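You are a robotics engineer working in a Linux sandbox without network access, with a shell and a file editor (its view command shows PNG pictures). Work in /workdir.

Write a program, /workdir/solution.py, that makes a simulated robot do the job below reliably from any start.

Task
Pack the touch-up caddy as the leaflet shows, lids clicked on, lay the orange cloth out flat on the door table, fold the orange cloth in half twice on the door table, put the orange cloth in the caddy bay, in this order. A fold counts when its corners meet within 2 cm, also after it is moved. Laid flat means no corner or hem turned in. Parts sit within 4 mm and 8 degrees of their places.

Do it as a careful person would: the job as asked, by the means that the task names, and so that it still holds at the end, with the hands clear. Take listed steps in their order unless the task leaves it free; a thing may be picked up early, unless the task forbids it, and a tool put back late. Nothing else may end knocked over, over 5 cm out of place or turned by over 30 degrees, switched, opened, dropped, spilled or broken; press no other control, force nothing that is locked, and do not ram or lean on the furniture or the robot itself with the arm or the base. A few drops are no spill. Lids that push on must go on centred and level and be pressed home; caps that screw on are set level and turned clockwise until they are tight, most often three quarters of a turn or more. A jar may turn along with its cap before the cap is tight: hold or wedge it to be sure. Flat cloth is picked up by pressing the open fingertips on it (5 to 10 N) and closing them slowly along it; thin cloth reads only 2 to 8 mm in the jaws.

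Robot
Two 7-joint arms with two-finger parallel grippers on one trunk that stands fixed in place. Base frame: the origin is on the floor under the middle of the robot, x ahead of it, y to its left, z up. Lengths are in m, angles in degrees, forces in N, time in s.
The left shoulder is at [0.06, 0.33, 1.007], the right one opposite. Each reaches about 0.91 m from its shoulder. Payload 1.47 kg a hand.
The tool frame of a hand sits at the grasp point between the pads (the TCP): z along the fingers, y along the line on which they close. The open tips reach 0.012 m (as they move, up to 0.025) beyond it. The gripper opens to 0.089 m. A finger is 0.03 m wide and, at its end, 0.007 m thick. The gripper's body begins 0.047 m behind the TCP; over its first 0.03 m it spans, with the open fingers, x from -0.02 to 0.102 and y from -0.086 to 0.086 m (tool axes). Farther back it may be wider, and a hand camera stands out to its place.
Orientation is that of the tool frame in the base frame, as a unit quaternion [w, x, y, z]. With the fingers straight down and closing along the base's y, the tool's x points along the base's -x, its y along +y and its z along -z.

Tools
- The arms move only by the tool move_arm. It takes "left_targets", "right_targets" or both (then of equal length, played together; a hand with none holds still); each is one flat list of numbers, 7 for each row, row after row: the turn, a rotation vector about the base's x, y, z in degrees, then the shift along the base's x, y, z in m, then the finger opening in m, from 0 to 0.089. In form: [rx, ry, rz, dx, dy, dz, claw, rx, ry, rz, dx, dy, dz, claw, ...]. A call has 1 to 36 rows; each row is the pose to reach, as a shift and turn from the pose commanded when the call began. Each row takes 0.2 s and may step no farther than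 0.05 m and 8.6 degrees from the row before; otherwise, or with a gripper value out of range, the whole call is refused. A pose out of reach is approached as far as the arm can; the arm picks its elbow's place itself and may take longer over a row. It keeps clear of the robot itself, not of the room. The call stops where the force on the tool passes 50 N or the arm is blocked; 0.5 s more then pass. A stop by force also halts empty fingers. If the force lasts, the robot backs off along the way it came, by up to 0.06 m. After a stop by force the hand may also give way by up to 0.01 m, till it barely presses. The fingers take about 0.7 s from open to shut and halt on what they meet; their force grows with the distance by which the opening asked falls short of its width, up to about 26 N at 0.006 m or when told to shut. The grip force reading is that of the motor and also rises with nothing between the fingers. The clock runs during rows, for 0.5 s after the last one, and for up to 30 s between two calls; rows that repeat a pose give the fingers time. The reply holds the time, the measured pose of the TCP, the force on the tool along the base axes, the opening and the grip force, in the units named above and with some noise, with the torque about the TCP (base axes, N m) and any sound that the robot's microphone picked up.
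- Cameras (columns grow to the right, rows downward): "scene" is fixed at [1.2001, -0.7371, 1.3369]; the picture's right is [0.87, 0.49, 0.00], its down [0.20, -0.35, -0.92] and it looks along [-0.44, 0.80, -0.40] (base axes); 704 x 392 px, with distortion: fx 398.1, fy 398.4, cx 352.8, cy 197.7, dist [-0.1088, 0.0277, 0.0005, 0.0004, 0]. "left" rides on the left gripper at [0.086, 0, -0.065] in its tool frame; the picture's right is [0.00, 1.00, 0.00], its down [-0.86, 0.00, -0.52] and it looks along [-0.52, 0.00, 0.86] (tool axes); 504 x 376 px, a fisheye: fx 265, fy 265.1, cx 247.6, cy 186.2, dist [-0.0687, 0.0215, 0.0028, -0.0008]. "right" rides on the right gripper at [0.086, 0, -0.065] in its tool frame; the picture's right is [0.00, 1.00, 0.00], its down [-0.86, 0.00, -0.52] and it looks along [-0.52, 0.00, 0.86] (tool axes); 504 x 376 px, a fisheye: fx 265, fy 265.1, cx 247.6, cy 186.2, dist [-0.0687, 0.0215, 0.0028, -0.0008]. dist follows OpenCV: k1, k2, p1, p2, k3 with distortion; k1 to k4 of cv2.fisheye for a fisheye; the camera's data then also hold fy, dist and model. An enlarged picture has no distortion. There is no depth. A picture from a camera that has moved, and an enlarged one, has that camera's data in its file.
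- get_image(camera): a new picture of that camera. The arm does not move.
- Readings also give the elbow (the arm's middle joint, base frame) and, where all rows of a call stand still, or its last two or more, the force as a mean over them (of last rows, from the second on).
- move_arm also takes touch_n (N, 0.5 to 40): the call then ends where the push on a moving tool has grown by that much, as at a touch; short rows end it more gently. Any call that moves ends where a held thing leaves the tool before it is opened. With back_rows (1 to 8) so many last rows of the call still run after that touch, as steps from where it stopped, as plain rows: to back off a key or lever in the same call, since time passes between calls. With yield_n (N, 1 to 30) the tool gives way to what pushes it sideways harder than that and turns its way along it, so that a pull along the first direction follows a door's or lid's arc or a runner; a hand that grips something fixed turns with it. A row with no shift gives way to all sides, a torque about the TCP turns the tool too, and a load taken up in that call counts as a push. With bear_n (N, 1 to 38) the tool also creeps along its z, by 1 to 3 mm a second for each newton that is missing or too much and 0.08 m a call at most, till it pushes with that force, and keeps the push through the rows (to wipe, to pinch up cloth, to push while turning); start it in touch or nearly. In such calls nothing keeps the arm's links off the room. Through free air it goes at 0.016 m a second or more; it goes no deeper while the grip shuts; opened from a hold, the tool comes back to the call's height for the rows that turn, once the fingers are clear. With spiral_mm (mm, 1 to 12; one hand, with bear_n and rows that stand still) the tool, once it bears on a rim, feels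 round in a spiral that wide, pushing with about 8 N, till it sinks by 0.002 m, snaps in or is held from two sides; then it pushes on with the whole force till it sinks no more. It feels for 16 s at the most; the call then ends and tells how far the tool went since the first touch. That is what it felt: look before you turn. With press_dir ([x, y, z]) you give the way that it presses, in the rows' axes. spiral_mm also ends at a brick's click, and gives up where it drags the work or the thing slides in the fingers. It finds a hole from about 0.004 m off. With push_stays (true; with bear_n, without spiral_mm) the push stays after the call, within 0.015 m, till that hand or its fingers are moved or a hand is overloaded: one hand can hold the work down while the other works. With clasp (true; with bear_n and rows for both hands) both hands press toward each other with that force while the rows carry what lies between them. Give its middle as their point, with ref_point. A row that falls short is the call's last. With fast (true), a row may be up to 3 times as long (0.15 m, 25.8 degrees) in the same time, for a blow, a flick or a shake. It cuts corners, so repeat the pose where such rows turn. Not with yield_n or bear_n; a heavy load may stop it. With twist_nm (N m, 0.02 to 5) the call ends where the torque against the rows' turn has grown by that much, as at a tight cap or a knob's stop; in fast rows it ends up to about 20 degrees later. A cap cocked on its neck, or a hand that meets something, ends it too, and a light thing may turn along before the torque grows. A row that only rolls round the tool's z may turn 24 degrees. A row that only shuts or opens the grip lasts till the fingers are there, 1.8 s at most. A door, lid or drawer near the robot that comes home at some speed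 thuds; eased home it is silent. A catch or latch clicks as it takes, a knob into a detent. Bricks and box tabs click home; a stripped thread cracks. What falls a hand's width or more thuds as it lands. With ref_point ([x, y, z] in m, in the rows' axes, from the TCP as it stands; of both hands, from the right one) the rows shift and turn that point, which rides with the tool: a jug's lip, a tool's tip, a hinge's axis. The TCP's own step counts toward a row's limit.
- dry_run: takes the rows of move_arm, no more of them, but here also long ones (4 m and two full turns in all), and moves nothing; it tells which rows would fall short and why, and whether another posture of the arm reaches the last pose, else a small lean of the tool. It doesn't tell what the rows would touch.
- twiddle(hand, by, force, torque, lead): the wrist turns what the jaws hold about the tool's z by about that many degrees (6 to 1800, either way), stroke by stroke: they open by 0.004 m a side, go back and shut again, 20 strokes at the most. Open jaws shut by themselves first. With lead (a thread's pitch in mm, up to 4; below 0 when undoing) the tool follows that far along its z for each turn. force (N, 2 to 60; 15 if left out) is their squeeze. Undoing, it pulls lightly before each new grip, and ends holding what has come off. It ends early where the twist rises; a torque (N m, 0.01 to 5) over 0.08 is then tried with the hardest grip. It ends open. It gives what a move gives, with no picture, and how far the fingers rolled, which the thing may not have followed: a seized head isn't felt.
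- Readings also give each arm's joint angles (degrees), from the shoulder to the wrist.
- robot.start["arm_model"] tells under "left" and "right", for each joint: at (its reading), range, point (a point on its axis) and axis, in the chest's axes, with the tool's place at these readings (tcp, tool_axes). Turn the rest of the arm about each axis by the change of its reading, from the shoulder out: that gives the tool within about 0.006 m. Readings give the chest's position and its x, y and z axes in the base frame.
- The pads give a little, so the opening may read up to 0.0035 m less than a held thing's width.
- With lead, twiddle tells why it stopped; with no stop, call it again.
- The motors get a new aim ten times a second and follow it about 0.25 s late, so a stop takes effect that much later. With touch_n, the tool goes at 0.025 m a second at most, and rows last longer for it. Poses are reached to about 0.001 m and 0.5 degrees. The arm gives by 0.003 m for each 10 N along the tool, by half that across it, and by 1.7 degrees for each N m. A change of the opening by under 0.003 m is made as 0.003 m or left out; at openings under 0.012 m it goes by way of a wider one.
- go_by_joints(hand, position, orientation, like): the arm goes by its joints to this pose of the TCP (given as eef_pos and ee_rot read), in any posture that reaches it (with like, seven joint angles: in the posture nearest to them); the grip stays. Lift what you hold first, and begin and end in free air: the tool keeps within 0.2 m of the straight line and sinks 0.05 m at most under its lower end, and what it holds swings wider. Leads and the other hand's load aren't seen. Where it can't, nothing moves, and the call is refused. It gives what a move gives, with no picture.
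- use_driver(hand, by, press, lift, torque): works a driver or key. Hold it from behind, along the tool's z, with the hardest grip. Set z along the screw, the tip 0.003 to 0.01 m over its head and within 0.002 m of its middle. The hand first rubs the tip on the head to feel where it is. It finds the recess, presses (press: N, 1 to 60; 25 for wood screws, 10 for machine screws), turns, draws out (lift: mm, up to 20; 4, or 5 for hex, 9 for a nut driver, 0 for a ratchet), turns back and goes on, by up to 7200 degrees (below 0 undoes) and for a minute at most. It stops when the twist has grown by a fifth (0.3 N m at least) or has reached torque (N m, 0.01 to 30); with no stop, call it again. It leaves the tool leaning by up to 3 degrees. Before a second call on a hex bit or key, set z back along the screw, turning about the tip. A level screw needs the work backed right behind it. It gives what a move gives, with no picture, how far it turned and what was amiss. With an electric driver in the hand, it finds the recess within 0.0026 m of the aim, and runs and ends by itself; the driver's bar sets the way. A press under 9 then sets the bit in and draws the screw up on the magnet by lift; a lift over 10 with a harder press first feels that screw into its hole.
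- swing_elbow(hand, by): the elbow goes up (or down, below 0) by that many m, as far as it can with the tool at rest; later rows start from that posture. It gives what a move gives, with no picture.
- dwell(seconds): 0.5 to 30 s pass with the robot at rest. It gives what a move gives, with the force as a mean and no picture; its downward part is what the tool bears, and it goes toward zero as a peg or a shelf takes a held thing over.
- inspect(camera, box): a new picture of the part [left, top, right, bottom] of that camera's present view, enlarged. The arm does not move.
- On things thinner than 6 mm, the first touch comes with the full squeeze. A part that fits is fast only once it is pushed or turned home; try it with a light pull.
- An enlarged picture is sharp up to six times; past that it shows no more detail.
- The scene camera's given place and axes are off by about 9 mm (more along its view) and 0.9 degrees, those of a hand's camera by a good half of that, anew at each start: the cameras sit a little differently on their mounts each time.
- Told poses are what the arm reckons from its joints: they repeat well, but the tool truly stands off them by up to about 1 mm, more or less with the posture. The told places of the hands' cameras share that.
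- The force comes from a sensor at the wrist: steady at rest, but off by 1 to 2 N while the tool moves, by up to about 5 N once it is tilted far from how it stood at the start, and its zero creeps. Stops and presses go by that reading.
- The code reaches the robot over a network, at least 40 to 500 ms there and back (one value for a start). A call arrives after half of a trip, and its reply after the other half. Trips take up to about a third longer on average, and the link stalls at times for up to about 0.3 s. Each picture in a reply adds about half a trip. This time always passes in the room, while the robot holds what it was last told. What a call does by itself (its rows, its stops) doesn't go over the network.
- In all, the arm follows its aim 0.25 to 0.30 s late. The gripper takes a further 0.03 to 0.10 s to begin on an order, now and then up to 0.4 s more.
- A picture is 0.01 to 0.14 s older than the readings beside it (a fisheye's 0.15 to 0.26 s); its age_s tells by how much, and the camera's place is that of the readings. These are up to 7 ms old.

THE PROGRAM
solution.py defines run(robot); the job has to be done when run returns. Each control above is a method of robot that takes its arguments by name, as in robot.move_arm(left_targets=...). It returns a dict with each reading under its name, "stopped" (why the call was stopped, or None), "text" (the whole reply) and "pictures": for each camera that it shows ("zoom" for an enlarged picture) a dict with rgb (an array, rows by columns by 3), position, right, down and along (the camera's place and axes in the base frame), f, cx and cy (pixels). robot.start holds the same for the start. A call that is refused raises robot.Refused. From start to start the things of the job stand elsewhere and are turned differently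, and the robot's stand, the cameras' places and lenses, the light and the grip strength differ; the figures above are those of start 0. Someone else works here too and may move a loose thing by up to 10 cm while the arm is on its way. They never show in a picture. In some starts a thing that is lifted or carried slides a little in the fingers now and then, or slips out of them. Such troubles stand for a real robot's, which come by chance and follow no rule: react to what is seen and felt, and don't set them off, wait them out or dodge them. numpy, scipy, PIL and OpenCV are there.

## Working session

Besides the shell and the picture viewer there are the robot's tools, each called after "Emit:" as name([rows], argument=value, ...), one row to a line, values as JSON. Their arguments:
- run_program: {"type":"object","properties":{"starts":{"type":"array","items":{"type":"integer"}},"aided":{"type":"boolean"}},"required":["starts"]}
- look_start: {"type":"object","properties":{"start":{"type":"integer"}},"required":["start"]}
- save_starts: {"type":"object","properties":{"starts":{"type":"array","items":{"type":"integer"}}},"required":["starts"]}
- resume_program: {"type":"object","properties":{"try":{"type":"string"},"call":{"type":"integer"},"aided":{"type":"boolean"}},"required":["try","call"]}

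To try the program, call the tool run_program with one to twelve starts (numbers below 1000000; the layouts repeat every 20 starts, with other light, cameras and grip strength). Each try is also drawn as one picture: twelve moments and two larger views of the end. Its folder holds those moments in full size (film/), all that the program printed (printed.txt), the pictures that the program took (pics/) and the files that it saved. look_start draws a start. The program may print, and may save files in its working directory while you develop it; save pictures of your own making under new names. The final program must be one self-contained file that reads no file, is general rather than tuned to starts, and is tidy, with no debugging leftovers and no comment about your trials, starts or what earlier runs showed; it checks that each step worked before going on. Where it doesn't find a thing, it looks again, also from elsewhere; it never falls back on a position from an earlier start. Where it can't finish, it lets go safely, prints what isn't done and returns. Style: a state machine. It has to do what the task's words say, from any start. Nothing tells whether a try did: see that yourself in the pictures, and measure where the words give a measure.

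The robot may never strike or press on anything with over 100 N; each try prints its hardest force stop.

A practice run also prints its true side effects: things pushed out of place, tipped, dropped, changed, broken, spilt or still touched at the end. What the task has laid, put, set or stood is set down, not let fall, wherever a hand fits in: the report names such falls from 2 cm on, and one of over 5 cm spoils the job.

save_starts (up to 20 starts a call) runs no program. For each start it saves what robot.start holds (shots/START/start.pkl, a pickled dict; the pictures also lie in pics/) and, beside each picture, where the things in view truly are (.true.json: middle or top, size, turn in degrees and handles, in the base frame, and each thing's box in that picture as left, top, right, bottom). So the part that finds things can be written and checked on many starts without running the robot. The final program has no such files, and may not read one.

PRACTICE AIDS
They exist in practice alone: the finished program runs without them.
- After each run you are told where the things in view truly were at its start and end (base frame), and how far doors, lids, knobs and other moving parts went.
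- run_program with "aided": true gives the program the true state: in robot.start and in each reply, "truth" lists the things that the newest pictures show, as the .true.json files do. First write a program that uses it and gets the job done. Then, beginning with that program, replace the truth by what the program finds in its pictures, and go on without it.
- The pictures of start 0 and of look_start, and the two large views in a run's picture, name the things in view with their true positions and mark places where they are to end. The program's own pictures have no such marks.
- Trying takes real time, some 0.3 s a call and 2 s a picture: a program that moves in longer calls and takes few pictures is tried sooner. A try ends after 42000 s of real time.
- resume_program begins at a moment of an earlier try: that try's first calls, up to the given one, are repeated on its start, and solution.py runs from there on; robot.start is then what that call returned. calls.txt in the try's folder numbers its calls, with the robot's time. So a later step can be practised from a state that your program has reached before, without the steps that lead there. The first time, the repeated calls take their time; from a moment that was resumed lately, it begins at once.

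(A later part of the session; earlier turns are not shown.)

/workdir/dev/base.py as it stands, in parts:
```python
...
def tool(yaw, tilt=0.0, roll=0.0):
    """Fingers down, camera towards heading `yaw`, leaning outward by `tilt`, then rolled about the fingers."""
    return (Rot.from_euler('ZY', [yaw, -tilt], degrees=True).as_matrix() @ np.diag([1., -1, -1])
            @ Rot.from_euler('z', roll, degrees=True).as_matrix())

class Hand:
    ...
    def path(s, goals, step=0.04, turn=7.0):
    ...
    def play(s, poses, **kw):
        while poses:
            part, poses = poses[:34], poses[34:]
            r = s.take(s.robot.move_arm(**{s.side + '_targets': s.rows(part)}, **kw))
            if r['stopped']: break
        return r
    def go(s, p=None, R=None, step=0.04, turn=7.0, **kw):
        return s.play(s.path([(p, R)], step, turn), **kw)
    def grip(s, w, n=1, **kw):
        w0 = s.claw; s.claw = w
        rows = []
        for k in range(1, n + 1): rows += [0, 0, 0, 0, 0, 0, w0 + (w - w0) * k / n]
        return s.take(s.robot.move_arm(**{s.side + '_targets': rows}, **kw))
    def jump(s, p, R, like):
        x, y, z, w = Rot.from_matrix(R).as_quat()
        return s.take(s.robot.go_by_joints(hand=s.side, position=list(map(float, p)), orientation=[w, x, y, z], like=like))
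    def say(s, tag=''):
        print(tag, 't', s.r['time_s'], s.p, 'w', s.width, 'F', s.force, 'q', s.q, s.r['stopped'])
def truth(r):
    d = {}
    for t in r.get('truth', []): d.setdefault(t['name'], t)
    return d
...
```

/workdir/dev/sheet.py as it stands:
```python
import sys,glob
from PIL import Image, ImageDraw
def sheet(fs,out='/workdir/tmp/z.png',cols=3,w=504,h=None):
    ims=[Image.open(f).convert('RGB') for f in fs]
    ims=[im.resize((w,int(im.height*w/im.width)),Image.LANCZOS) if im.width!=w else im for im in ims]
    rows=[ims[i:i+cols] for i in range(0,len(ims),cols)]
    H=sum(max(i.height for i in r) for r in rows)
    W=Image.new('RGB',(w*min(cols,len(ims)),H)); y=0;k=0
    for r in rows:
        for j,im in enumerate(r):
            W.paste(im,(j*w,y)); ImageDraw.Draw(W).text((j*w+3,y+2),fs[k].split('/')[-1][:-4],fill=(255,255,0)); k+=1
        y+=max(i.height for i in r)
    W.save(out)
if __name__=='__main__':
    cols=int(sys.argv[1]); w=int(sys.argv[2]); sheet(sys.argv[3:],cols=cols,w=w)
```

View /workdir/tmp/z.png

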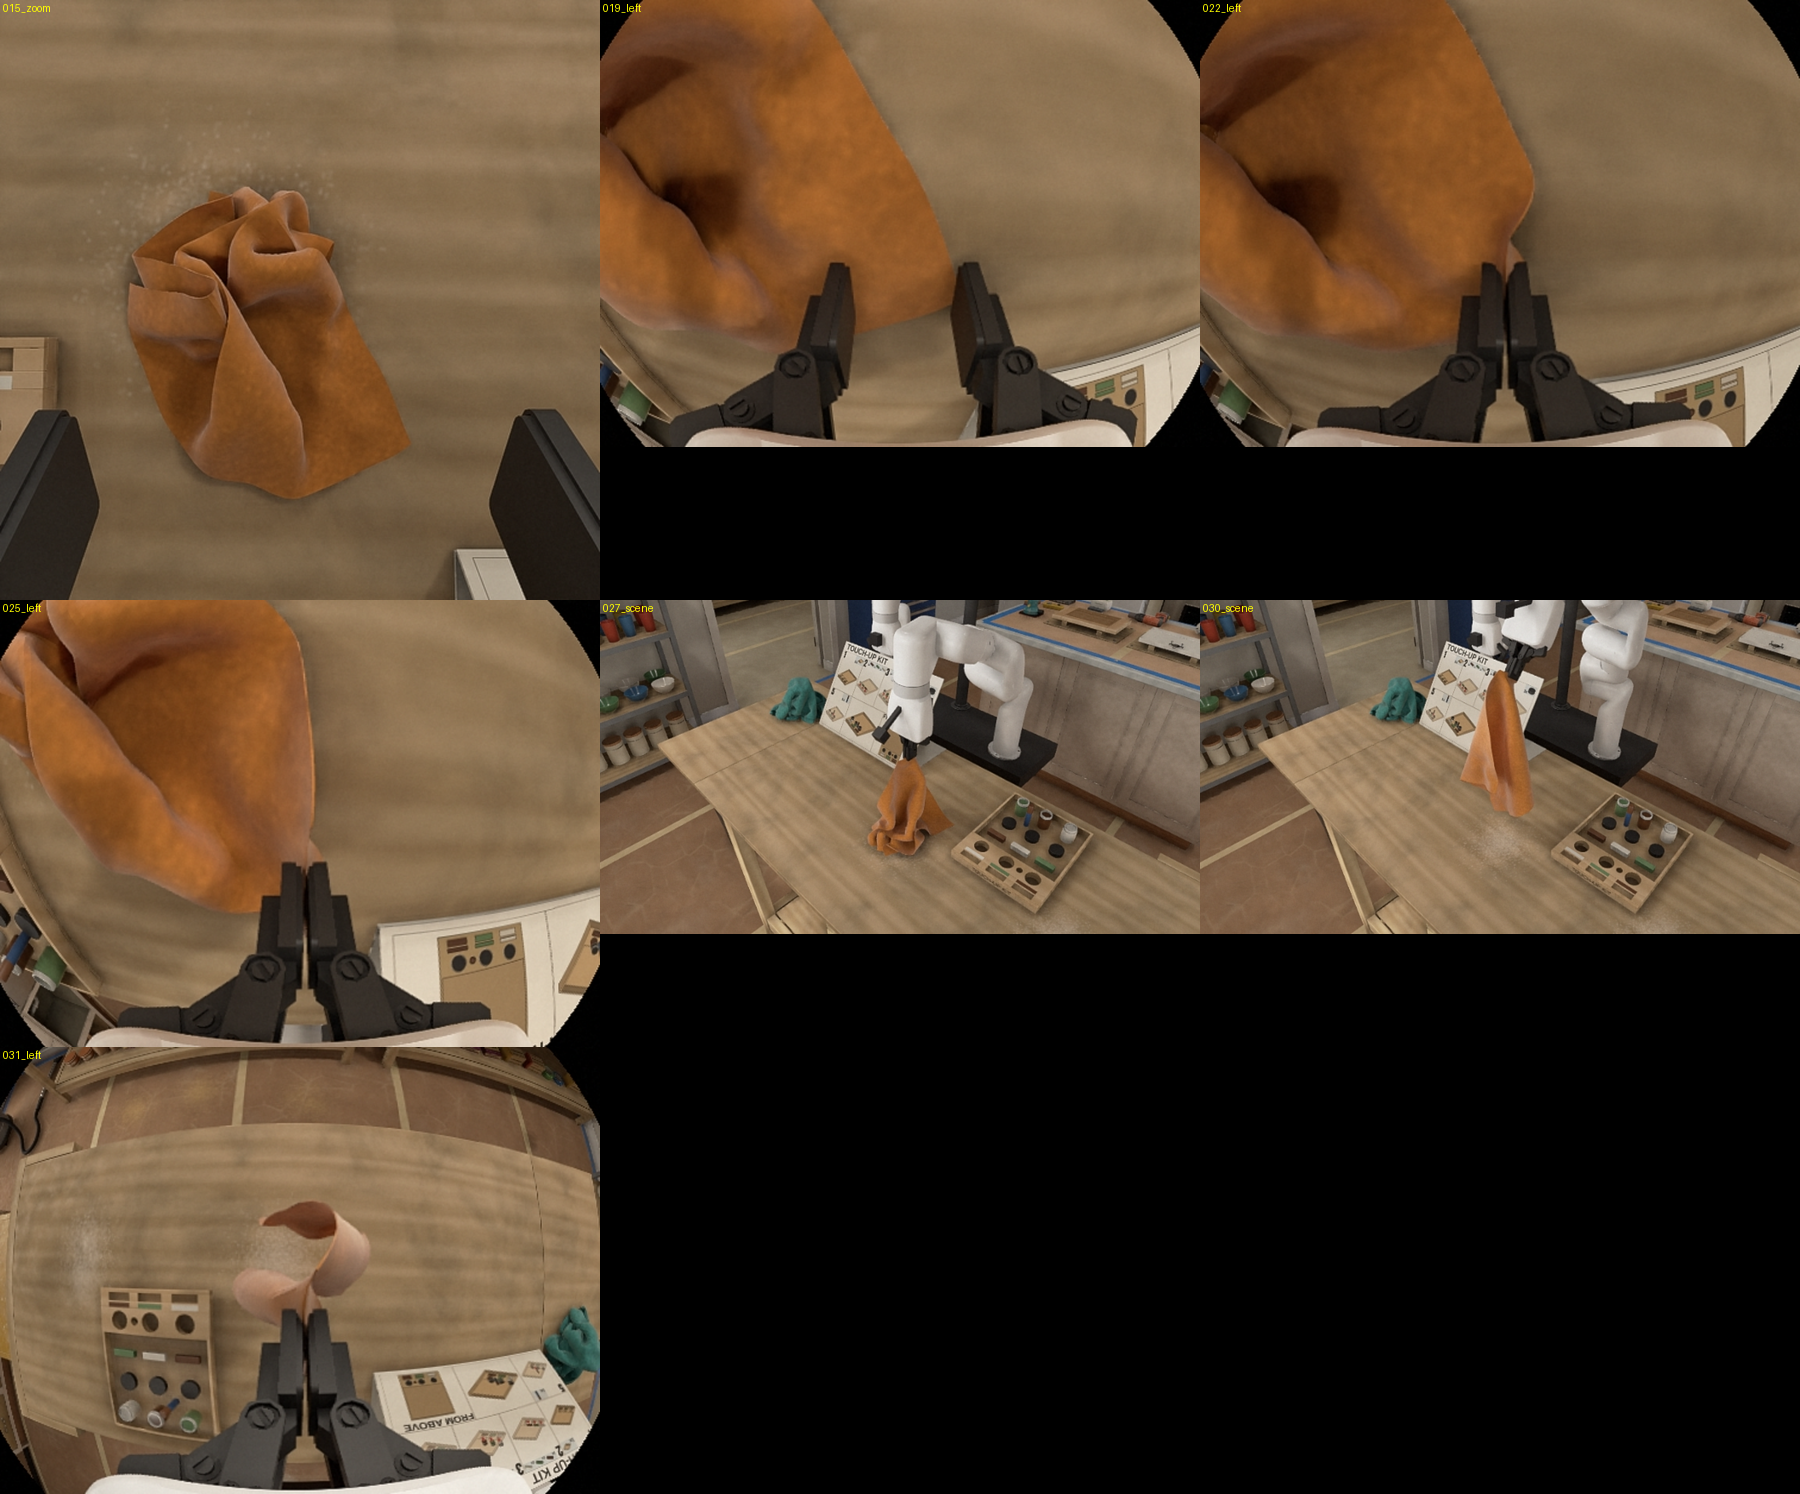

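```bash
cd /workdir; which gcc g++ cc clang tcc rustc go node as ld make; python3 -m pip list 2>/dev/null | head -60; lscpu | grep -E "Model name|MHz|Flags" | cut -c1-400
cat > dev/e3.py <<'EOF'
import time
def pinch(L,g,R,w=0.04):
    tip=R[:,2]*0.024-R[:,0]*0.0
    L.claw=w
    p=np.array([*g,0.881])-tip
    L.play(L.path([(p+[0,0,0.07],R),(p+[0,0,0.008],R)]))
    L.go(p-[0,0,0.01],R,step=0.01,touch_n=3); L.say('touch')
    L.grip(0.0,5,bear_n=7); L.say('shut')
def run(robot):
    t0=time.time()
    L=Hand(robot); T=truth(robot.start); yc=T['door table']['top'][1]
    L.go([L.p[0],L.p[1],1.25])
    L.jump([0.62,yc-0.08,1.15],tool(0,31),[-20,0,0,70,0,50,-20]); L.say()
    print('real',time.time()-t0)
    r=robot.inspect(camera='left',box=[130,60,380,310]); c=truth(r)['orange cloth']
    print('real',time.time()-t0)
    k=np.array(c['own_corners'][3][:2]); d=np.array(c['centre'][:2])-k; d/=np.linalg.norm(d)
    pinch(L,k+0.025*d,tool(0,0))
    print('real',time.time()-t0)
    x=0.93; y=yc-0.12
    L.play(L.path([(L.p+[0.02,0.02,0.08],tool(0,10)),([0.74,y,1.25],tool(0,50)),([0.85,y,1.30],tool(0,70)),([0.85,y,1.22],tool(0,65)),([0.78,y,1.12],tool(0,45)),([0.62,y,0.96],tool(0,20)),([0.52,y+0.02,0.915],tool(0,10))],step=0.04)); L.say()
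    L.grip(0.04)
    L.play(L.path([(L.p+[0,0,0.1],None),([0.68,y,1.2],tool(0,35))]))
    print('real',time.time()-t0)
    r=robot.inspect(camera='left',box=[100,30,400,330]); c=truth(r)['orange cloth']; print(c)
EOF
cat dev/base.py dev/e3.py > solution.py
```

```text
which: no gcc in (/usr/local/sbin:/usr/local/bin:/usr/sbin:/usr/bin:/sbin:/bin)
which: no g++ in (/usr/local/sbin:/usr/local/bin:/usr/sbin:/usr/bin:/sbin:/bin)
which: no cc in (/usr/local/sbin:/usr/local/bin:/usr/sbin:/usr/bin:/sbin:/bin)
which: no clang in (/usr/local/sbin:/usr/local/bin:/usr/sbin:/usr/bin:/sbin:/bin)
which: no tcc in (/usr/local/sbin:/usr/local/bin:/usr/sbin:/usr/bin:/sbin:/bin)
which: no rustc in (/usr/local/sbin:/usr/local/bin:/usr/sbin:/usr/bin:/sbin:/bin)
which: no go in (/usr/local/sbin:/usr/local/bin:/usr/sbin:/usr/bin:/sbin:/bin)
which: no node in (/usr/local/sbin:/usr/local/bin:/usr/sbin:/usr/bin:/sbin:/bin)
which: no as in (/usr/local/sbin:/usr/local/bin:/usr/sbin:/usr/bin:/sbin:/bin)
which: no ld in (/usr/local/sbin:/usr/local/bin:/usr/sbin:/usr/bin:/sbin:/bin)
which: no make in (/usr/local/sbin:/usr/local/bin:/usr/sbin:/usr/bin:/sbin:/bin)
bash: lscpu: command not found
```

Emit:
run_program(starts=[0,4,10,17], aided=true)

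```text
start 0: the program ran to its end; ended at 31 s after 10 calls; force stops 0; side effects: none; picture: runs/007_start0/film.png
truly, at the start (base frame, m): white touch-up jar middle [0.47, 0.748, 0.906], turned 90.0 degrees; white wax stick middle [0.59, 0.68, 0.892], turned 90.0 degrees; sage touch-up jar middle [0.47, 0.612, 0.906], turned 90.0 degrees; sage wax stick middle [0.59, 0.748, 0.892], turned 90.0 degrees; walnut touch-up jar middle [0.47, 0.68, 0.906], turned 90.0 degrees; walnut wax stick middle [0.59, 0.612, 0.892], turned 90.0 degrees; stain marker middle [0.5, 0.646, 0.921], turned 90.0 degrees; jar lid middle [0.53, 0.612, 0.891], turned 90.0 degrees; jar lid middle [0.53, 0.68, 0.891], turned 90.0 degrees; jar lid middle [0.53, 0.748, 0.891], turned 90.0 degrees; orange cloth middle [0.712, 0.401, 0.9], its own corners [[0.725, 0.371, 0.881], [0.796, 0.436, 0.882], [0.734, 0.47, 0.916], [0.613, 0.295, 0.881]], 27% lying open; door table top [0.7, 0.5, 0.88], turned 90.0 degrees; caddy bay top [0.531, 0.68, 0.885], turned 90.0 degrees; leaflet middle [0.491, 0.071, 1.013], turned 90.0 degrees
truly, at the end (base frame, m): white touch-up jar middle [0.47, 0.748, 0.906], turned 90.0 degrees; white wax stick middle [0.59, 0.68, 0.892], turned 90.0 degrees; sage touch-up jar middle [0.47, 0.612, 0.906], turned 90.0 degrees; sage wax stick middle [0.59, 0.748, 0.892], turned 90.0 degrees; walnut touch-up jar middle [0.47, 0.68, 0.906], turned 90.0 degrees; walnut wax stick middle [0.59, 0.612, 0.892], turned 90.0 degrees; stain marker middle [0.5, 0.646, 0.921], turned 90.0 degrees; jar lid middle [0.53, 0.612, 0.891], turned 90.0 degrees; jar lid middle [0.53, 0.68, 0.891], turned 90.0 degrees; jar lid middle [0.53, 0.748, 0.891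], turned 90.0 degrees; orange cloth middle [0.669, 0.406, 0.891], its own corners [[0.681, 0.344, 0.881], [0.813, 0.45, 0.884], [0.749, 0.373, 0.881], [0.497, 0.405, 0.885]], 39% lying open; door table top [0.7, 0.5, 0.88], turned 90.0 degrees; caddy bay top [0.531, 0.68, 0.885], turned 90.0 degrees; leaflet middle [0.491, 0.071, 1.013], turned 90.0 degrees; touch-up caddy middle [0.57, 0.68, 0.892], turned 90.0 degrees
 t 5.1 [0.6199 0.4199 1.1499] w 0.0888 F [-0.3 -0.2  0.3] q [-18.7, -5.1, 7.4, 104.4, 8.3, 50.7, -14.9] None
real 16.275774002075195
real 19.905311107635498
touch t 9.9 [0.6302 0.3137 0.9055] w 0.04 F [-0.2  0.3  1.1] q [-6.4, 22.4, 9.5, 98.3, -4.3, 59.4, 4.7] stopped in row 2 (left hand): the force on the tool changed by as much as was asked; the commanded pose now lies on the row's line, as far along as the tool got
shut t 18.1 [0.6315 0.3135 0.9058] w 0.0024 F [0.3 1.  6.7] q [-6.3, 22.4, 9.4, 98.2, -4.5, 59.2, 4.9] None
real 130.96391773223877
 t 25.4 [0.5181 0.3997 0.9105] w 0.002 F [0.2 0.  1.2] q [-13.3, -3.2, 3.9, 133.2, 3.5, 40.7, -12.1] None
real 235.88900899887085
{'name': 'orange cloth', 'centre': [0.669, 0.406, 0.891], 'corners': [[0.488, 0.427, 0.898], [0.582, 0.345, 0.881], [0.813, 0.428, 0.901], [0.817, 0.481, 0.881]], 'top_z': 0.916, 'own_corners': [[0.681, 0.344, 0.881], [0.813, 0.45, 0.884], [0.749, 0.373, 0.881], [0.497, 0.405, 0.885]], 'lies_open': 0.39}

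start 4: the program ran to its end; ended at 25 s after 10 calls; force stops 0; side effects: none; picture: runs/007_start4/film.png
truly, at the start (base frame, m): white touch-up jar middle [0.47, 0.748, 0.906], turned 90.0 degrees; white wax stick middle [0.59, 0.68, 0.892], turned 90.0 degrees; sage touch-up jar middle [0.47, 0.612, 0.906], turned 90.0 degrees; sage wax stick middle [0.613, 0.806, 0.887], turned -2.0 degrees; walnut touch-up jar middle [0.47, 0.68, 0.906], turned 90.0 degrees; walnut wax stick middle [0.59, 0.612, 0.892], turned 90.0 degrees; stain marker middle [0.5, 0.646, 0.921], turned 90.0 degrees; jar lid middle [0.53, 0.612, 0.891], turned 90.0 degrees; jar lid middle [0.53, 0.68, 0.891], turned 90.0 degrees; jar lid middle [0.53, 0.748, 0.891], turned 90.0 degrees; orange cloth middle [0.735, 0.378, 0.9], its own corners [[0.754, 0.342, 0.881], [0.822, 0.417, 0.881], [0.772, 0.451, 0.926], [0.63, 0.272, 0.881]], 28% lying open; door table top [0.7, 0.5, 0.88], turned 90.0 degrees; caddy bay top [0.53, 0.68, 0.885], turned 90.0 degrees; leaflet middle [0.508, 0.084, 1.013], turned 92.0 degrees; teal t-shirt middle [0.556, -0.252, 0.918], its own corners (two of the hem, then the upper outer ends) [[0.637, -0.264, 0.882], [0.548, -0.279, 0.881], [0.537, -0.152, 0.881], [0.61, -0.327, 0.882]], the middle of its top edge [0.468, -0.192, 0.882], 16% lying open
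truly, at the end (base frame, m): white touch-up jar middle [0.47, 0.748, 0.906], turned 90.0 degrees; white wax stick middle [0.59, 0.68, 0.892], turned 90.0 degrees; sage touch-up jar middle [0.47, 0.612, 0.906], turned 90.0 degrees; sage wax stick middle [0.613, 0.806, 0.887], turned -2.0 degrees; walnut touch-up jar middle [0.47, 0.68, 0.906], turned 90.0 degrees; walnut wax stick middle [0.59, 0.612, 0.892], turned 90.0 degrees; stain marker middle [0.5, 0.646, 0.921], turned 90.0 degrees; jar lid middle [0.53, 0.612, 0.891], turned 90.0 degrees; jar lid middle [0.53, 0.68, 0.891], turned 90.0 degrees; jar lid middle [0.53, 0.748, 0.891], turned 90.0 degrees; orange cloth middle [0.657, 0.391, 0.894], its own corners [[0.698, 0.474, 0.891], [0.847, 0.366, 0.881], [0.69, 0.34, 0.881], [0.507, 0.388, 0.907]], 35% lying open; door table top [0.7, 0.5, 0.88], turned 90.0 degrees; caddy bay top [0.53, 0.68, 0.885], turned 90.0 degrees; leaflet middle [0.508, 0.084, 1.013], turned 92.0 degrees; teal t-shirt middle [0.556, -0.252, 0.918], its own corners (two of the hem, then the upper outer ends) [[0.637, -0.264, 0.882], [0.548, -0.279, 0.881], [0.537, -0.152, 0.881], [0.61, -0.327, 0.882]], the middle of its top edge [0.468, -0.192, 0.882], 16% lying open; touch-up caddy middle [0.57, 0.68, 0.892], turned 90.0 degrees
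 t 4.8 [0.6195 0.4197 1.1503] w 0.0887 F [-0.1  0.4  0.4] q [-23.4, -5.4, 11.8, 104.8, 9.2, 50.2, -15.5] None
real 15.23229432106018
real 17.730565309524536
touch t 9.2 [0.6488 0.2903 0.9053] w 0.0396 F [0.1 0.1 1.4] q [-9.9, 27.2, 16.9, 92.0, -8.6, 62.3, 9.4] stopped in row 2 (left hand): the force on the tool changed by as much as was asked; the commanded pose now lies on the row's line, as far along as the tool got
shut t 12.7 [0.6493 0.2904 0.9057] w 0.002 F [0.3 0.8 6.6] q [-9.8, 27.0, 16.8, 92.2, -8.9, 61.9, 9.4] None
real 79.99734783172607
 t 19.8 [0.5182 0.3998 0.9107] w 0.002 F [ 0.  -0.1  0. ] q [-19.4, -3.3, 10.0, 133.2, 3.8, 40.8, -11.8] None
real 197.64835476875305
{'name': 'orange cloth', 'centre': [0.657, 0.391, 0.894], 'corners': [[0.49, 0.407, 0.882], [0.82, 0.35, 0.882], [0.847, 0.366, 0.881], [0.596, 0.468, 0.898]], 'top_z': 0.926, 'own_corners': [[0.698, 0.474, 0.891], [0.847, 0.366, 0.881], [0.69, 0.34, 0.881], [0.507, 0.388, 0.907]], 'lies_open': 0.35}

start 10: the program ran to its end; ended at 25 s after 10 calls; force stops 0; side effects: none; picture: runs/007_start10/film.png
truly, at the start (base frame, m): white touch-up jar middle [0.47, 0.748, 0.906], turned 90.0 degrees; white wax stick middle [0.59, 0.68, 0.892], turned 90.0 degrees; sage touch-up jar middle [0.47, 0.612, 0.906], turned 90.0 degrees; sage wax stick middle [0.614, 0.751, 0.892], turned 78.0 degrees; walnut touch-up jar middle [0.47, 0.68, 0.906], turned 90.0 degrees; walnut wax stick middle [0.59, 0.612, 0.892], turned 90.0 degrees; stain marker middle [0.5, 0.646, 0.921], turned 90.0 degrees; jar lid middle [0.53, 0.612, 0.891], turned 90.0 degrees; jar lid middle [0.53, 0.68, 0.891], turned 90.0 degrees; jar lid middle [0.53, 0.748, 0.891], turned 90.0 degrees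; orange cloth middle [0.749, 0.396, 0.901], its own corners [[0.771, 0.347, 0.881], [0.839, 0.422, 0.883], [0.782, 0.465, 0.916], [0.658, 0.288, 0.881]], 28% lying open; door table top [0.7, 0.5, 0.88], turned 90.0 degrees; caddy bay top [0.53, 0.68, 0.885], turned 90.0 degrees; leaflet middle [0.485, 0.072, 1.013], turned 89.0 degrees; teal t-shirt middle [0.556, -0.252, 0.918], its own corners (two of the hem, then the upper outer ends) [[0.637, -0.264, 0.882], [0.548, -0.279, 0.881], [0.537, -0.152, 0.881], [0.61, -0.327, 0.882]], the middle of its top edge [0.468, -0.192, 0.882], 16% lying open
truly, at the end (base frame, m): white touch-up jar middle [0.47, 0.748, 0.906], turned 90.0 degrees; white wax stick middle [0.59, 0.68, 0.892], turned 90.0 degrees; sage touch-up jar middle [0.47, 0.612, 0.906], turned 90.0 degrees; sage wax stick middle [0.614, 0.751, 0.892], turned 78.0 degrees; walnut touch-up jar middle [0.47, 0.68, 0.906], turned 90.0 degrees; walnut wax stick middle [0.59, 0.612, 0.892], turned 90.0 degrees; stain marker middle [0.5, 0.646, 0.921], turned 90.0 degrees; jar lid middle [0.53, 0.612, 0.891], turned 90.0 degrees; jar lid middle [0.53, 0.68, 0.891], turned 90.0 degrees; jar lid middle [0.53, 0.748, 0.891], turned 90.0 degrees; orange cloth middle [0.675, 0.398, 0.89], its own corners [[0.734, 0.346, 0.881], [0.774, 0.443, 0.882], [0.733, 0.374, 0.881], [0.506, 0.412, 0.887]], 38% lying open; door table top [0.7, 0.5, 0.88], turned 90.0 degrees; caddy bay top [0.53, 0.68, 0.885], turned 90.0 degrees; leaflet middle [0.485, 0.072, 1.013], turned 89.0 degrees; teal t-shirt middle [0.556, -0.252, 0.918], its own corners (two of the hem, then the upper outer ends) [[0.637, -0.264, 0.882], [0.548, -0.279, 0.881], [0.537, -0.152, 0.881], [0.61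, -0.327, 0.882]], the middle of its top edge [0.468, -0.192, 0.882], 16% lying open; touch-up caddy middle [0.57, 0.68, 0.892], turned 90.0 degrees
 t 4.7 [0.62   0.4194 1.1501] w 0.089 F [ 0.1 -0.4  0.2] q [-17.0, -5.2, 5.7, 104.7, 8.2, 50.2, -14.9] None
real 13.627330780029297
real 16.892799615859985
touch t 9.7 [0.675  0.3068 0.9051] w 0.0403 F [0.4 0.2 0.7] q [-5.5, 31.7, 10.1, 84.3, -6.0, 64.6, 5.9] stopped in row 2 (left hand): the force on the tool changed by as much as was asked; the commanded pose now lies on the row's line, as far along as the tool got
shut t 12.9 [0.6755 0.3088 0.9058] w 0.0019 F [0.3 1.3 7.2] q [-5.6, 31.5, 10.0, 84.4, -5.9, 64.3, 5.8] None
real 76.84443068504333
 t 19.9 [0.5187 0.3985 0.9096] w 0.0019 F [ 0.5 -0.7  2.4] q [-14.3, -3.2, 5.3, 133.5, 2.8, 40.1, -11.3] None
real 194.04866099357605
{'name': 'orange cloth', 'centre': [0.675, 0.398, 0.89], 'corners': [[0.491, 0.415, 0.889], [0.742, 0.313, 0.898], [0.822, 0.454, 0.887], [0.508, 0.438, 0.882]], 'top_z': 0.921, 'own_corners': [[0.734, 0.346, 0.881], [0.774, 0.443, 0.882], [0.733, 0.374, 0.881], [0.506, 0.412, 0.887]], 'lies_open': 0.38}

start 17: the program ran to its end; ended at 29 s after 10 calls; force stops 0; side effects: none; picture: runs/007_start17/film.png
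truly, at the start (base frame, m): white touch-up jar middle [0.47, 0.748, 0.906], turned 90.0 degrees; white wax stick middle [0.59, 0.68, 0.892], turned 90.0 degrees; sage touch-up jar middle [0.47, 0.612, 0.906], turned 90.0 degrees; sage wax stick middle [0.638, 0.819, 0.887], turned 172.0 degrees; walnut touch-up jar middle [0.47, 0.68, 0.906], turned 90.0 degrees; walnut wax stick middle [0.59, 0.612, 0.892], turned 90.0 degrees; stain marker middle [0.5, 0.646, 0.921], turned 90.0 degrees; jar lid middle [0.53, 0.612, 0.891], turned 90.0 degrees; jar lid middle [0.53, 0.68, 0.891], turned 90.0 degrees; jar lid middle [0.53, 0.748, 0.891], turned 90.0 degrees; orange cloth middle [0.726, 0.369, 0.9], its own corners [[0.737, 0.349, 0.881], [0.799, 0.414, 0.886], [0.731, 0.457, 0.881], [0.667, 0.252, 0.881]], 29% lying open; door table top [0.7, 0.5, 0.88], turned 90.0 degrees; caddy bay top [0.531, 0.68, 0.885], turned 90.0 degrees; leaflet middle [0.47, 0.07, 1.013], turned 90.0 degrees
truly, at the end (base frame, m): white touch-up jar middle [0.47, 0.748, 0.906], turned 90.0 degrees; white wax stick middle [0.59, 0.68, 0.892], turned 90.0 degrees; sage touch-up jar middle [0.47, 0.612, 0.906], turned 90.0 degrees; sage wax stick middle [0.638, 0.819, 0.887], turned 172.0 degrees; walnut touch-up jar middle [0.47, 0.68, 0.906], turned 90.0 degrees; walnut wax stick middle [0.59, 0.612, 0.892], turned 90.0 degrees; stain marker middle [0.5, 0.646, 0.921], turned 90.0 degrees; jar lid middle [0.53, 0.612, 0.891], turned 90.0 degrees; jar lid middle [0.53, 0.68, 0.891], turned 90.0 degrees; jar lid middle [0.53, 0.748, 0.891], turned 90.0 degrees; orange cloth middle [0.667, 0.394, 0.892], its own corners [[0.727, 0.335, 0.881], [0.811, 0.511, 0.881], [0.714, 0.361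, 0.881], [0.501, 0.389, 0.888]], 42% lying open; door table top [0.7, 0.5, 0.88], turned 90.0 degrees; caddy bay top [0.531, 0.68, 0.885], turned 90.0 degrees; leaflet middle [0.47, 0.07, 1.013], turned 90.0 degrees; touch-up caddy middle [0.57, 0.68, 0.892], turned 90.0 degrees
 t 4.6 [0.6203 0.4195 1.1504] w 0.0887 F [-0.2  0.   0.1] q [-19.5, -5.2, 8.2, 104.6, 8.2, 50.2, -14.9] None
real 14.739455699920654
real 16.976239442825317
touch t 9.2 [0.6781 0.2751 0.9055] w 0.0395 F [-0.4  0.   0.7] q [-2.5, 32.8, 10.1, 82.5, -6.0, 65.3, 8.8] stopped in row 2 (left hand): the force on the tool changed by as much as was asked; the commanded pose now lies on the row's line, as far along as the tool got
shut t 16.6 [0.6799 0.2741 0.9063] w 0.008 F [ 1.1 -0.2  6.8] q [-2.6, 32.8, 10.2, 82.4, -5.9, 64.9, 8.5] None
real 134.08592557907104
 t 23.6 [0.5181 0.4008 0.9107] w 0.0021 F [ 0.7 -0.1  3.2] q [-13.4, -3.4, 4.3, 133.6, 2.2, 40.0, -10.7] None
real 241.2316119670868
{'name': 'orange cloth', 'centre': [0.667, 0.394, 0.892], 'corners': [[0.479, 0.409, 0.884], [0.576, 0.335, 0.881], [0.822, 0.426, 0.898], [0.811, 0.511, 0.881]], 'top_z': 0.92, 'own_corners': [[0.727, 0.335, 0.881], [0.811, 0.511, 0.881], [0.714, 0.361, 0.881], [0.501, 0.389, 0.888]], 'lies_open': 0.42}
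```

```bash
cd /workdir; python3 dev/sheet.py 4 450 $(for d in $(ls -d runs/* | tail -4); do ls $d/pics/*zoom.png | head -1; done)  $(for d in $(ls -d runs/* | tail -4); do ls $d/pics/*zoom.png | tail -1; done)
```

```text
(no output)
```

View /workdir/tmp/z.png

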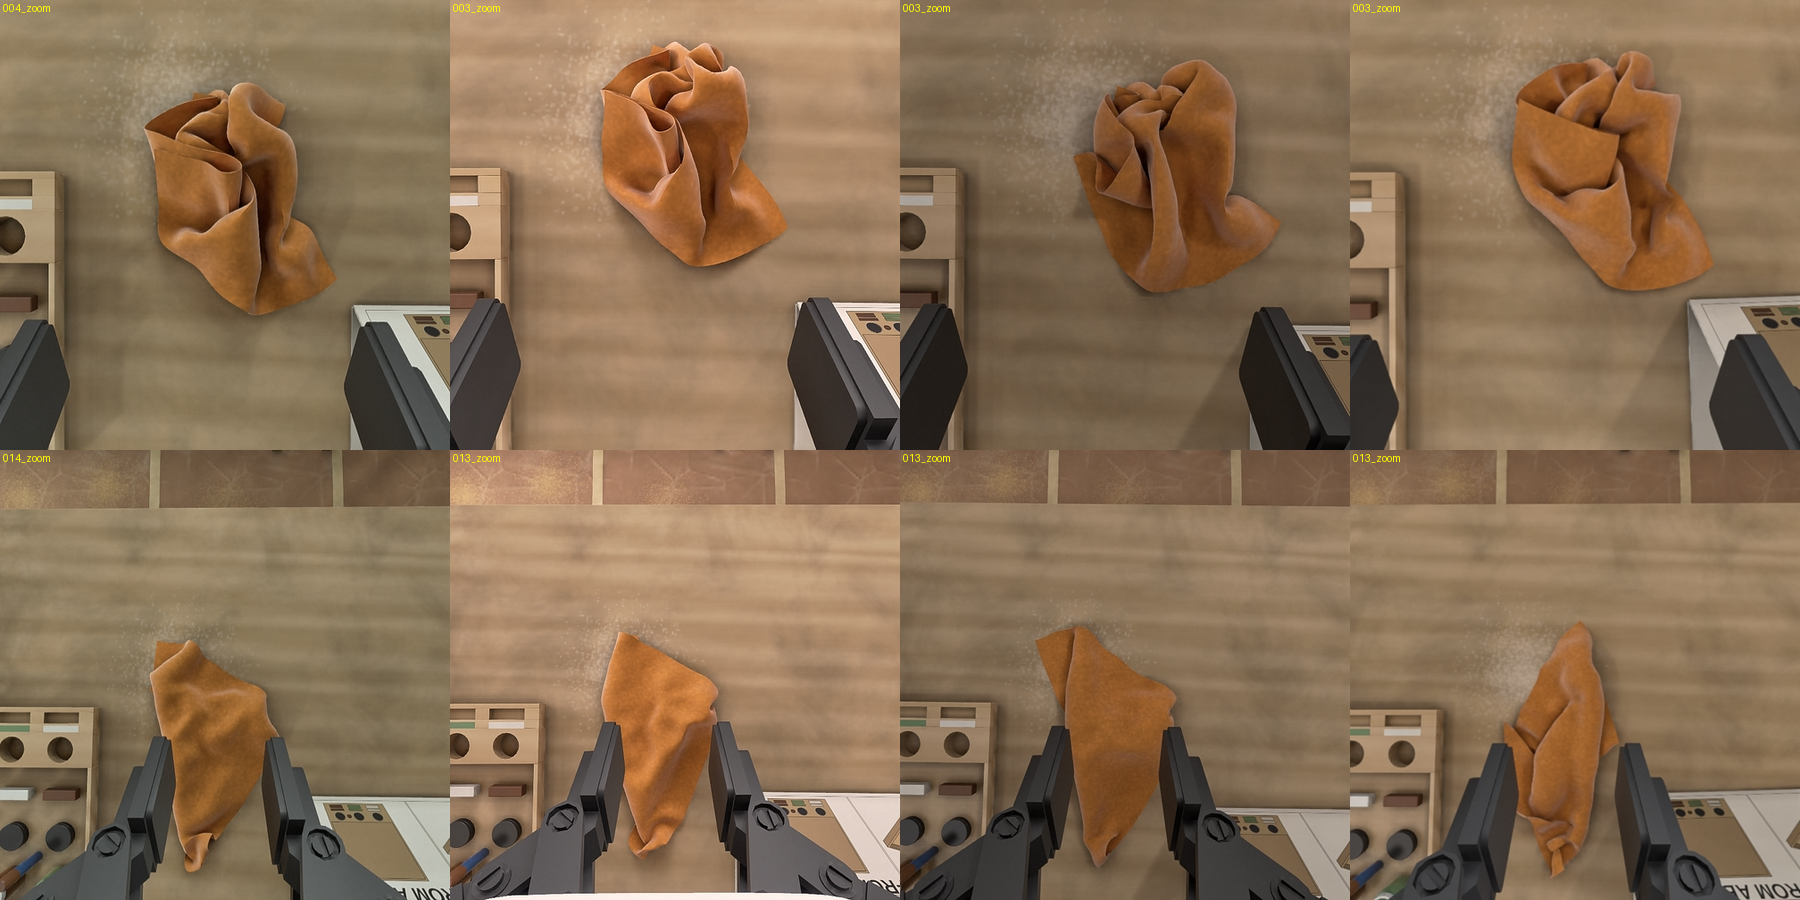

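```bash
cd /workdir
cat > dev/vis.py <<'EOF'
TABLE = 0.88
def project(cam, X):
    d = np.asarray(X, float) - cam['position']
    x, y, z = d @ cam['right'], d @ cam['down'], d @ cam['along']
    if cam.get('model') == 'fisheye':
        r = np.maximum(np.hypot(x, y), 1e-9); t = np.arctan2(r, z)
        k = t * (1 + sum(c * t ** (2 * i + 2) for i, c in enumerate(cam['dist']))) / r
    else:
        k = 1 / np.maximum(z, 1e-6)
        if 'dist' in cam:
            r2 = np.minimum((x * x + y * y) * k * k, 2.0); k = k * (1 + cam['dist'][0] * r2 + cam['dist'][1] * r2 * r2)
    return np.stack([cam['cx'] + cam['f'] * x * k, cam['cy'] + cam.get('fy', cam['f']) * y * k], -1)

class Map:
    """Picture redrawn on a level plane: rows run along -x, columns along -y."""
    def __init__(s, cam, centre, half, z=TABLE, res=0.001):
        s.res, s.z, s.cam = res, z, cam
        s.top = np.array(centre[:2], float) + half
        n = np.round(2 * np.broadcast_to(half, 2) / res).astype(int)
        v, u = np.mgrid[:n[0], :n[1]]
        s.grid = s.xy(np.stack([u, v], -1))
        uv = project(cam, np.dstack([s.grid, np.full(u.shape, z)])).astype(np.float32)
        s.rgb = cv2.remap(cam['rgb'], uv, None, cv2.INTER_CUBIC)
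        h, w = cam['rgb'].shape[:2]
        s.seen = (uv[..., 0] > 1) & (uv[..., 0] < w - 2) & (uv[..., 1] > 1) & (uv[..., 1] < h - 2)
    def xy(s, uv): return s.top - np.asarray(uv, float)[..., ::-1] * s.res
    def uv(s, xy): return ((s.top - np.asarray(xy, float)[..., :2]) / s.res)[..., ::-1]
EOF
cat > dev/util.py <<'EOF'
import numpy as np, cv2, json, glob, pickle, sys
from PIL import Image
def load(f):
    c=json.load(open(f[:-4]+'.json'))
    c={k:(np.array(v) if isinstance(v,list) else v) for k,v in c.items()}
    c['rgb']=np.array(Image.open(f).convert('RGB')); return c
def tile(ims,cols,out='/workdir/tmp/z.png',scale=1.0):
    ims=[np.dstack([i]*3) if i.ndim==2 else i for i in ims]
    h=max(i.shape[0] for i in ims); w=max(i.shape[1] for i in ims)
    W=np.zeros((h*((len(ims)+cols-1)//cols),w*min(cols,len(ims)),3),np.uint8)
    for k,i in enumerate(ims): W[k//cols*h:k//cols*h+i.shape[0],k%cols*w:k%cols*w+i.shape[1]]=np.clip(i,0,255)
    if scale!=1: W=cv2.resize(W,None,fx=scale,fy=scale,interpolation=cv2.INTER_AREA)
    Image.fromarray(W).save(out)
EOF
cat > tmp/t1.py <<'EOF'
exec(open('dev/util.py').read()); exec(open('dev/vis.py').read())
ims=[]
for f in sorted(glob.glob('runs/007*/pics/*zoom.png'))[:8:1]:
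    c=load(f); m=Map(c,(0.7,0.42),0.22,res=0.0015)
    l=np.log(cv2.GaussianBlur(m.rgb.astype(np.float32),(0,0),0.8)+4)
    a=l[...,0]-l[...,1]; b=l[...,1]-l[...,2]
    a0,b0=np.median(a[m.seen]),np.median(b[m.seen])
    print(f,a0,b0)
    ims+=[m.rgb,(a-a0)*400+60,(b-b0)*250+60]
tile(ims,6)
EOF
python3 tmp/t1.py
```

```text
runs/007_start0/pics/004_zoom.png 0.13042021 0.27433944
runs/007_start0/pics/014_zoom.png 0.12910604 0.267251
runs/007_start10/pics/003_zoom.png 0.21419191 0.2501254
runs/007_start10/pics/013_zoom.png 0.21309328 0.24571705
runs/007_start17/pics/003_zoom.png 0.18144417 0.2566991
runs/007_start17/pics/013_zoom.png 0.17707825 0.2519498
runs/007_start4/pics/003_zoom.png 0.18472195 0.26769614
runs/007_start4/pics/013_zoom.png 0.18342829 0.2657609
```

View /workdir/tmp/z.png

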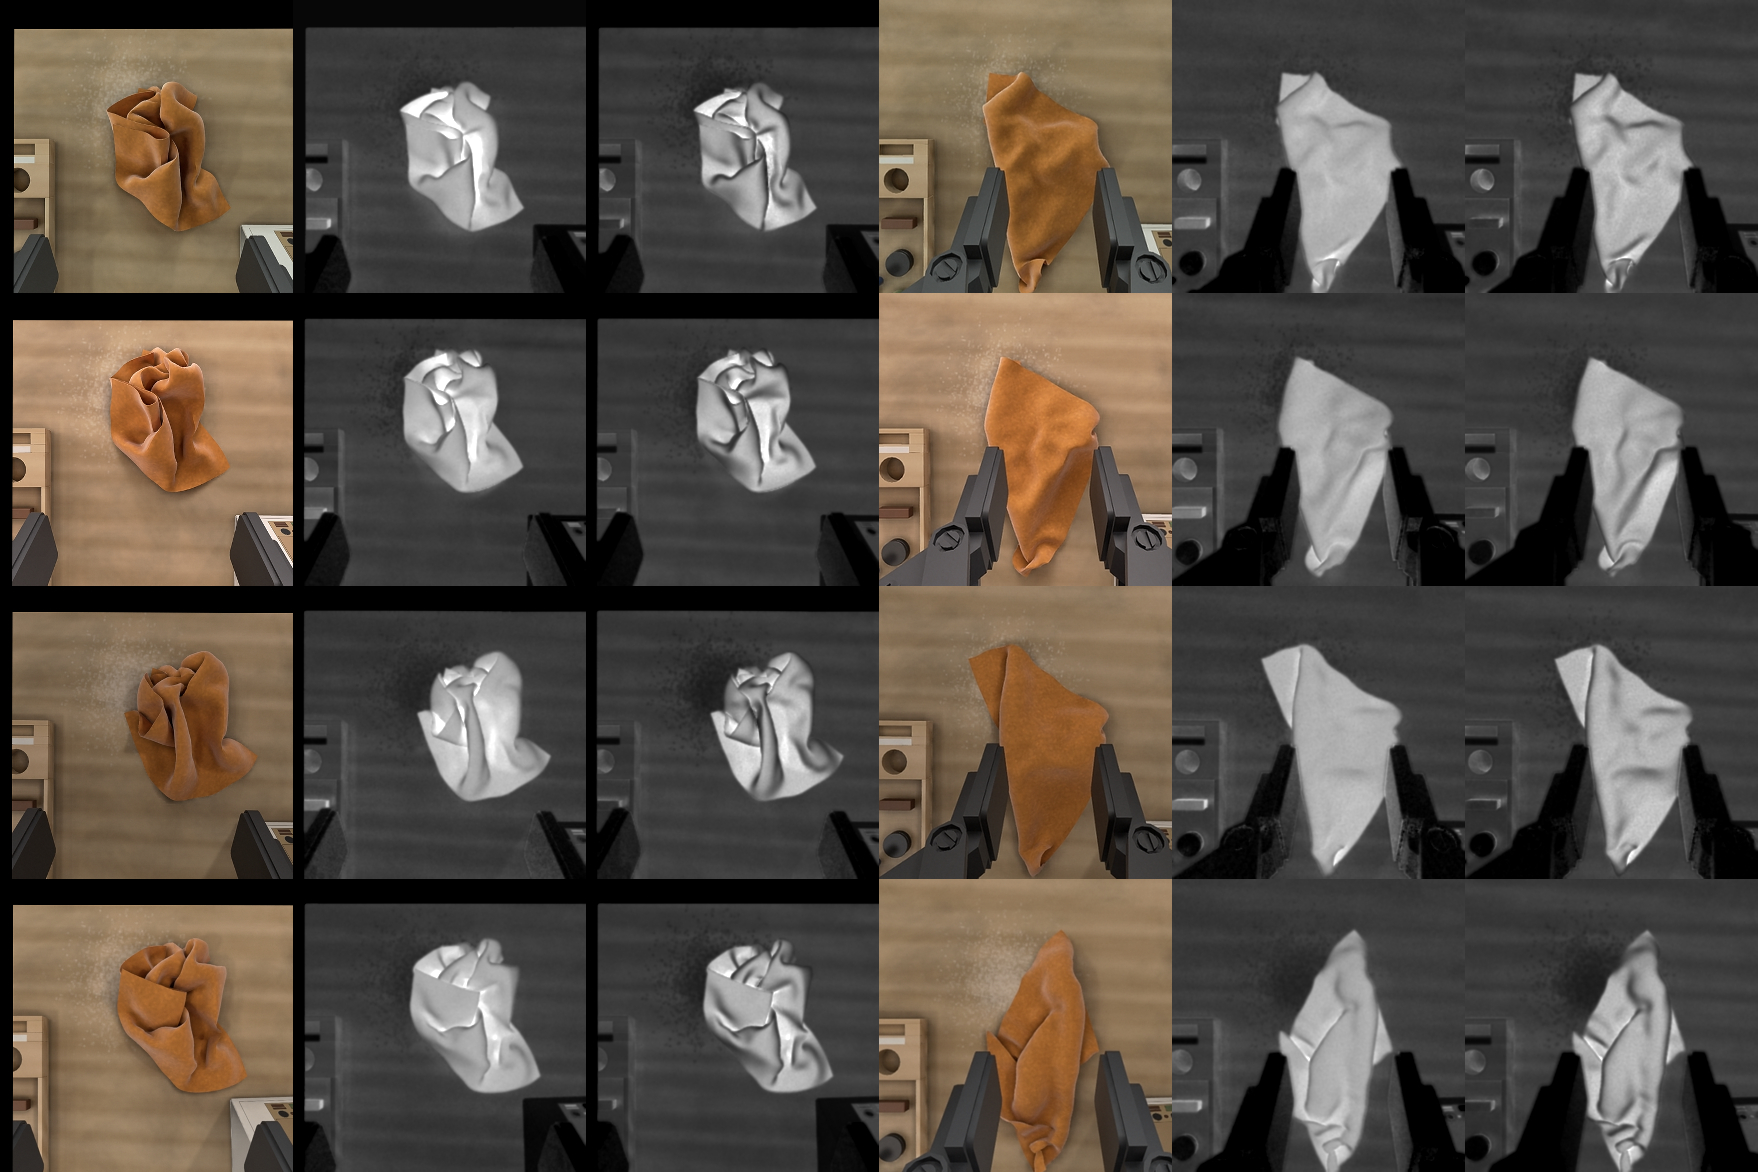

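```bash
cd /workdir; cat >> dev/vis.py <<'EOF'

def tints(m, blur=0.8):
    l = np.log(cv2.GaussianBlur(m.rgb.astype(np.float32), (0, 0), blur) + 4)
    a, b = l[..., 0] - l[..., 1], l[..., 1] - l[..., 2]
    return a, b, l[..., 1]

def cloth_mask(m):
    a, b, l = tints(m)
    ok = m.seen & (m.rgb[..., 0] > 50) & (m.grid[..., 0] < 0.99) & (m.grid[..., 0] > 0.41)
    a0 = np.percentile(a[ok & (b > 0.12)], 30)
    mask = (ok & (a - a0 > 0.19)).astype(np.uint8)
    mask = cv2.morphologyEx(mask, cv2.MORPH_CLOSE, np.ones((3, 3), np.uint8))
    cs = cv2.findContours(mask, cv2.RETR_EXTERNAL, cv2.CHAIN_APPROX_NONE)[0]
    c = max(cs, key=cv2.contourArea)
    mask = cv2.drawContours(np.zeros_like(mask), [c], 0, 1, -1)
    p = m.xy(c[:, 0]); p = np.vstack([p, p[:1]])
    from scipy.ndimage import gaussian_filter1d
    p[:-1] = gaussian_filter1d(p[:-1], 1.0, axis=0, mode='wrap'); p[-1] = p[0]
    s = np.r_[0, np.cumsum(np.linalg.norm(np.diff(p, axis=0), axis=1))]
    t = np.arange(0, s[-1], 0.001)
    return mask > 0, np.stack([np.interp(t, s, p[:, 0]), np.interp(t, s, p[:, 1])], 1)

def unit(v): return v / np.maximum(np.linalg.norm(v, axis=-1, keepdims=True), 1e-9)
def tips(rim):
    def ang(k):
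        u, v = unit(np.roll(rim, k, 0) - rim), unit(np.roll(rim, -k, 0) - rim)
        return np.degrees(np.arccos(np.clip((u * v).sum(1), -1, 1))), unit(u + v), u[:, 0] * v[:, 1] - u[:, 1] * v[:, 0]
    a, d, cr = ang(25); a1 = ang(8)[0]
    sg = np.sign(np.sum(rim[:, 0] * np.roll(rim[:, 1], -1) - rim[:, 1] * np.roll(rim[:, 0], -1)))
    s = np.where(cr * sg < 0, (a + a1) / 2, 180); out = []
    while s.min() < 135:
        i = s.argmin(); out.append((rim[i], d[i], a[i], a1[i])); s[np.arange(i - 20, i + 21) % len(s)] = 180
    return out
EOF
cat >> dev/base.py <<'EOF'
def cam_pose(pos, yaw, tilt):
    R = tool(yaw, tilt); return np.array(pos) - R @ [0.086, 0, -0.065], R
def pinch(L, g, R, w=0.03, n=3, f=7):
    tip = R[:, 2] * 0.0245 + R[:, 0] * (0.012 * np.sign(-R[2, 0]) * (abs(R[2, 0]) > 0.05))
    L.claw = w
    p = np.array([*g, 0.881]) - R[:, 2] * 0.0245; p[2] = 0.881 - tip[2]
    L.play(L.path([(p + [0, 0, 0.06], R), (p + [0, 0, 0.006], R)]))
    L.go(p - [0, 0, 0.01], R, step=0.01, touch_n=3); t = L.r['time_s']; z = L.p[2] - p[2]
    L.grip(0.0, n, bear_n=f); print('pinch dz %.4f dt %.1f w %.4f' % (z, L.r['time_s'] - t, L.width))
def zoom(robot, half=135, c=(248, 175)):
    r = robot.inspect(camera='left', box=[c[0] - half, c[1] - half, c[0] + half, c[1] + half])
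    t = truth(r).get('orange cloth')
    if t: print('CL', t['own_corners'], t['lies_open'])
    return r['pictures']['zoom'], t
EOF
cat > dev/e4.py <<'EOF'
def run(robot):
    L=Hand(robot); T=truth(robot.start); yc=T['door table']['top'][1]; y=yc-0.11
    L.go([L.p[0],L.p[1],1.25])
    L.jump(*cam_pose([0.68,y,1.27],0,40),[-20,0,0,70,0,50,-20])
    cam,c=zoom(robot)
    mask,rim=cloth_mask(Map(cam,(0.72,y),0.27))
    k=np.array(c['own_corners'][3][:2])
    p,d,a,a1=min(tips(rim),key=lambda t:np.linalg.norm(t[0]-k))
    yaw=np.degrees(np.arctan2(d[1],d[0])); print(p-k,yaw,a,a1)
    pinch(L,k+0.024*d,tool(yaw,0))
    L.play(L.path([(L.p+[0.01,0.02,0.08],None),([0.62,y,1.15],tool(0,5)),([0.54,y,1.31],tool(0,20)),(None,None),(None,None)]))
    robot.get_image(camera='left')
    L.play(L.path([([0.55,y,1.25],tool(0,20)),([0.70,y,1.10],tool(0,25)),([0.85,y,0.95],tool(0,38)),([0.915,y,0.915],tool(0,45))],step=0.04))
    L.grip(0.04)
    L.play(L.path([(L.p+[-0.03,0,0.07],None)])); L.claw=0.089
    L.go(*cam_pose([0.70,y,1.27],0,42))
    cam,c=zoom(robot)
EOF
cat dev/base.py dev/vis.py dev/e4.py > solution.py
```

```text
(no output)
```

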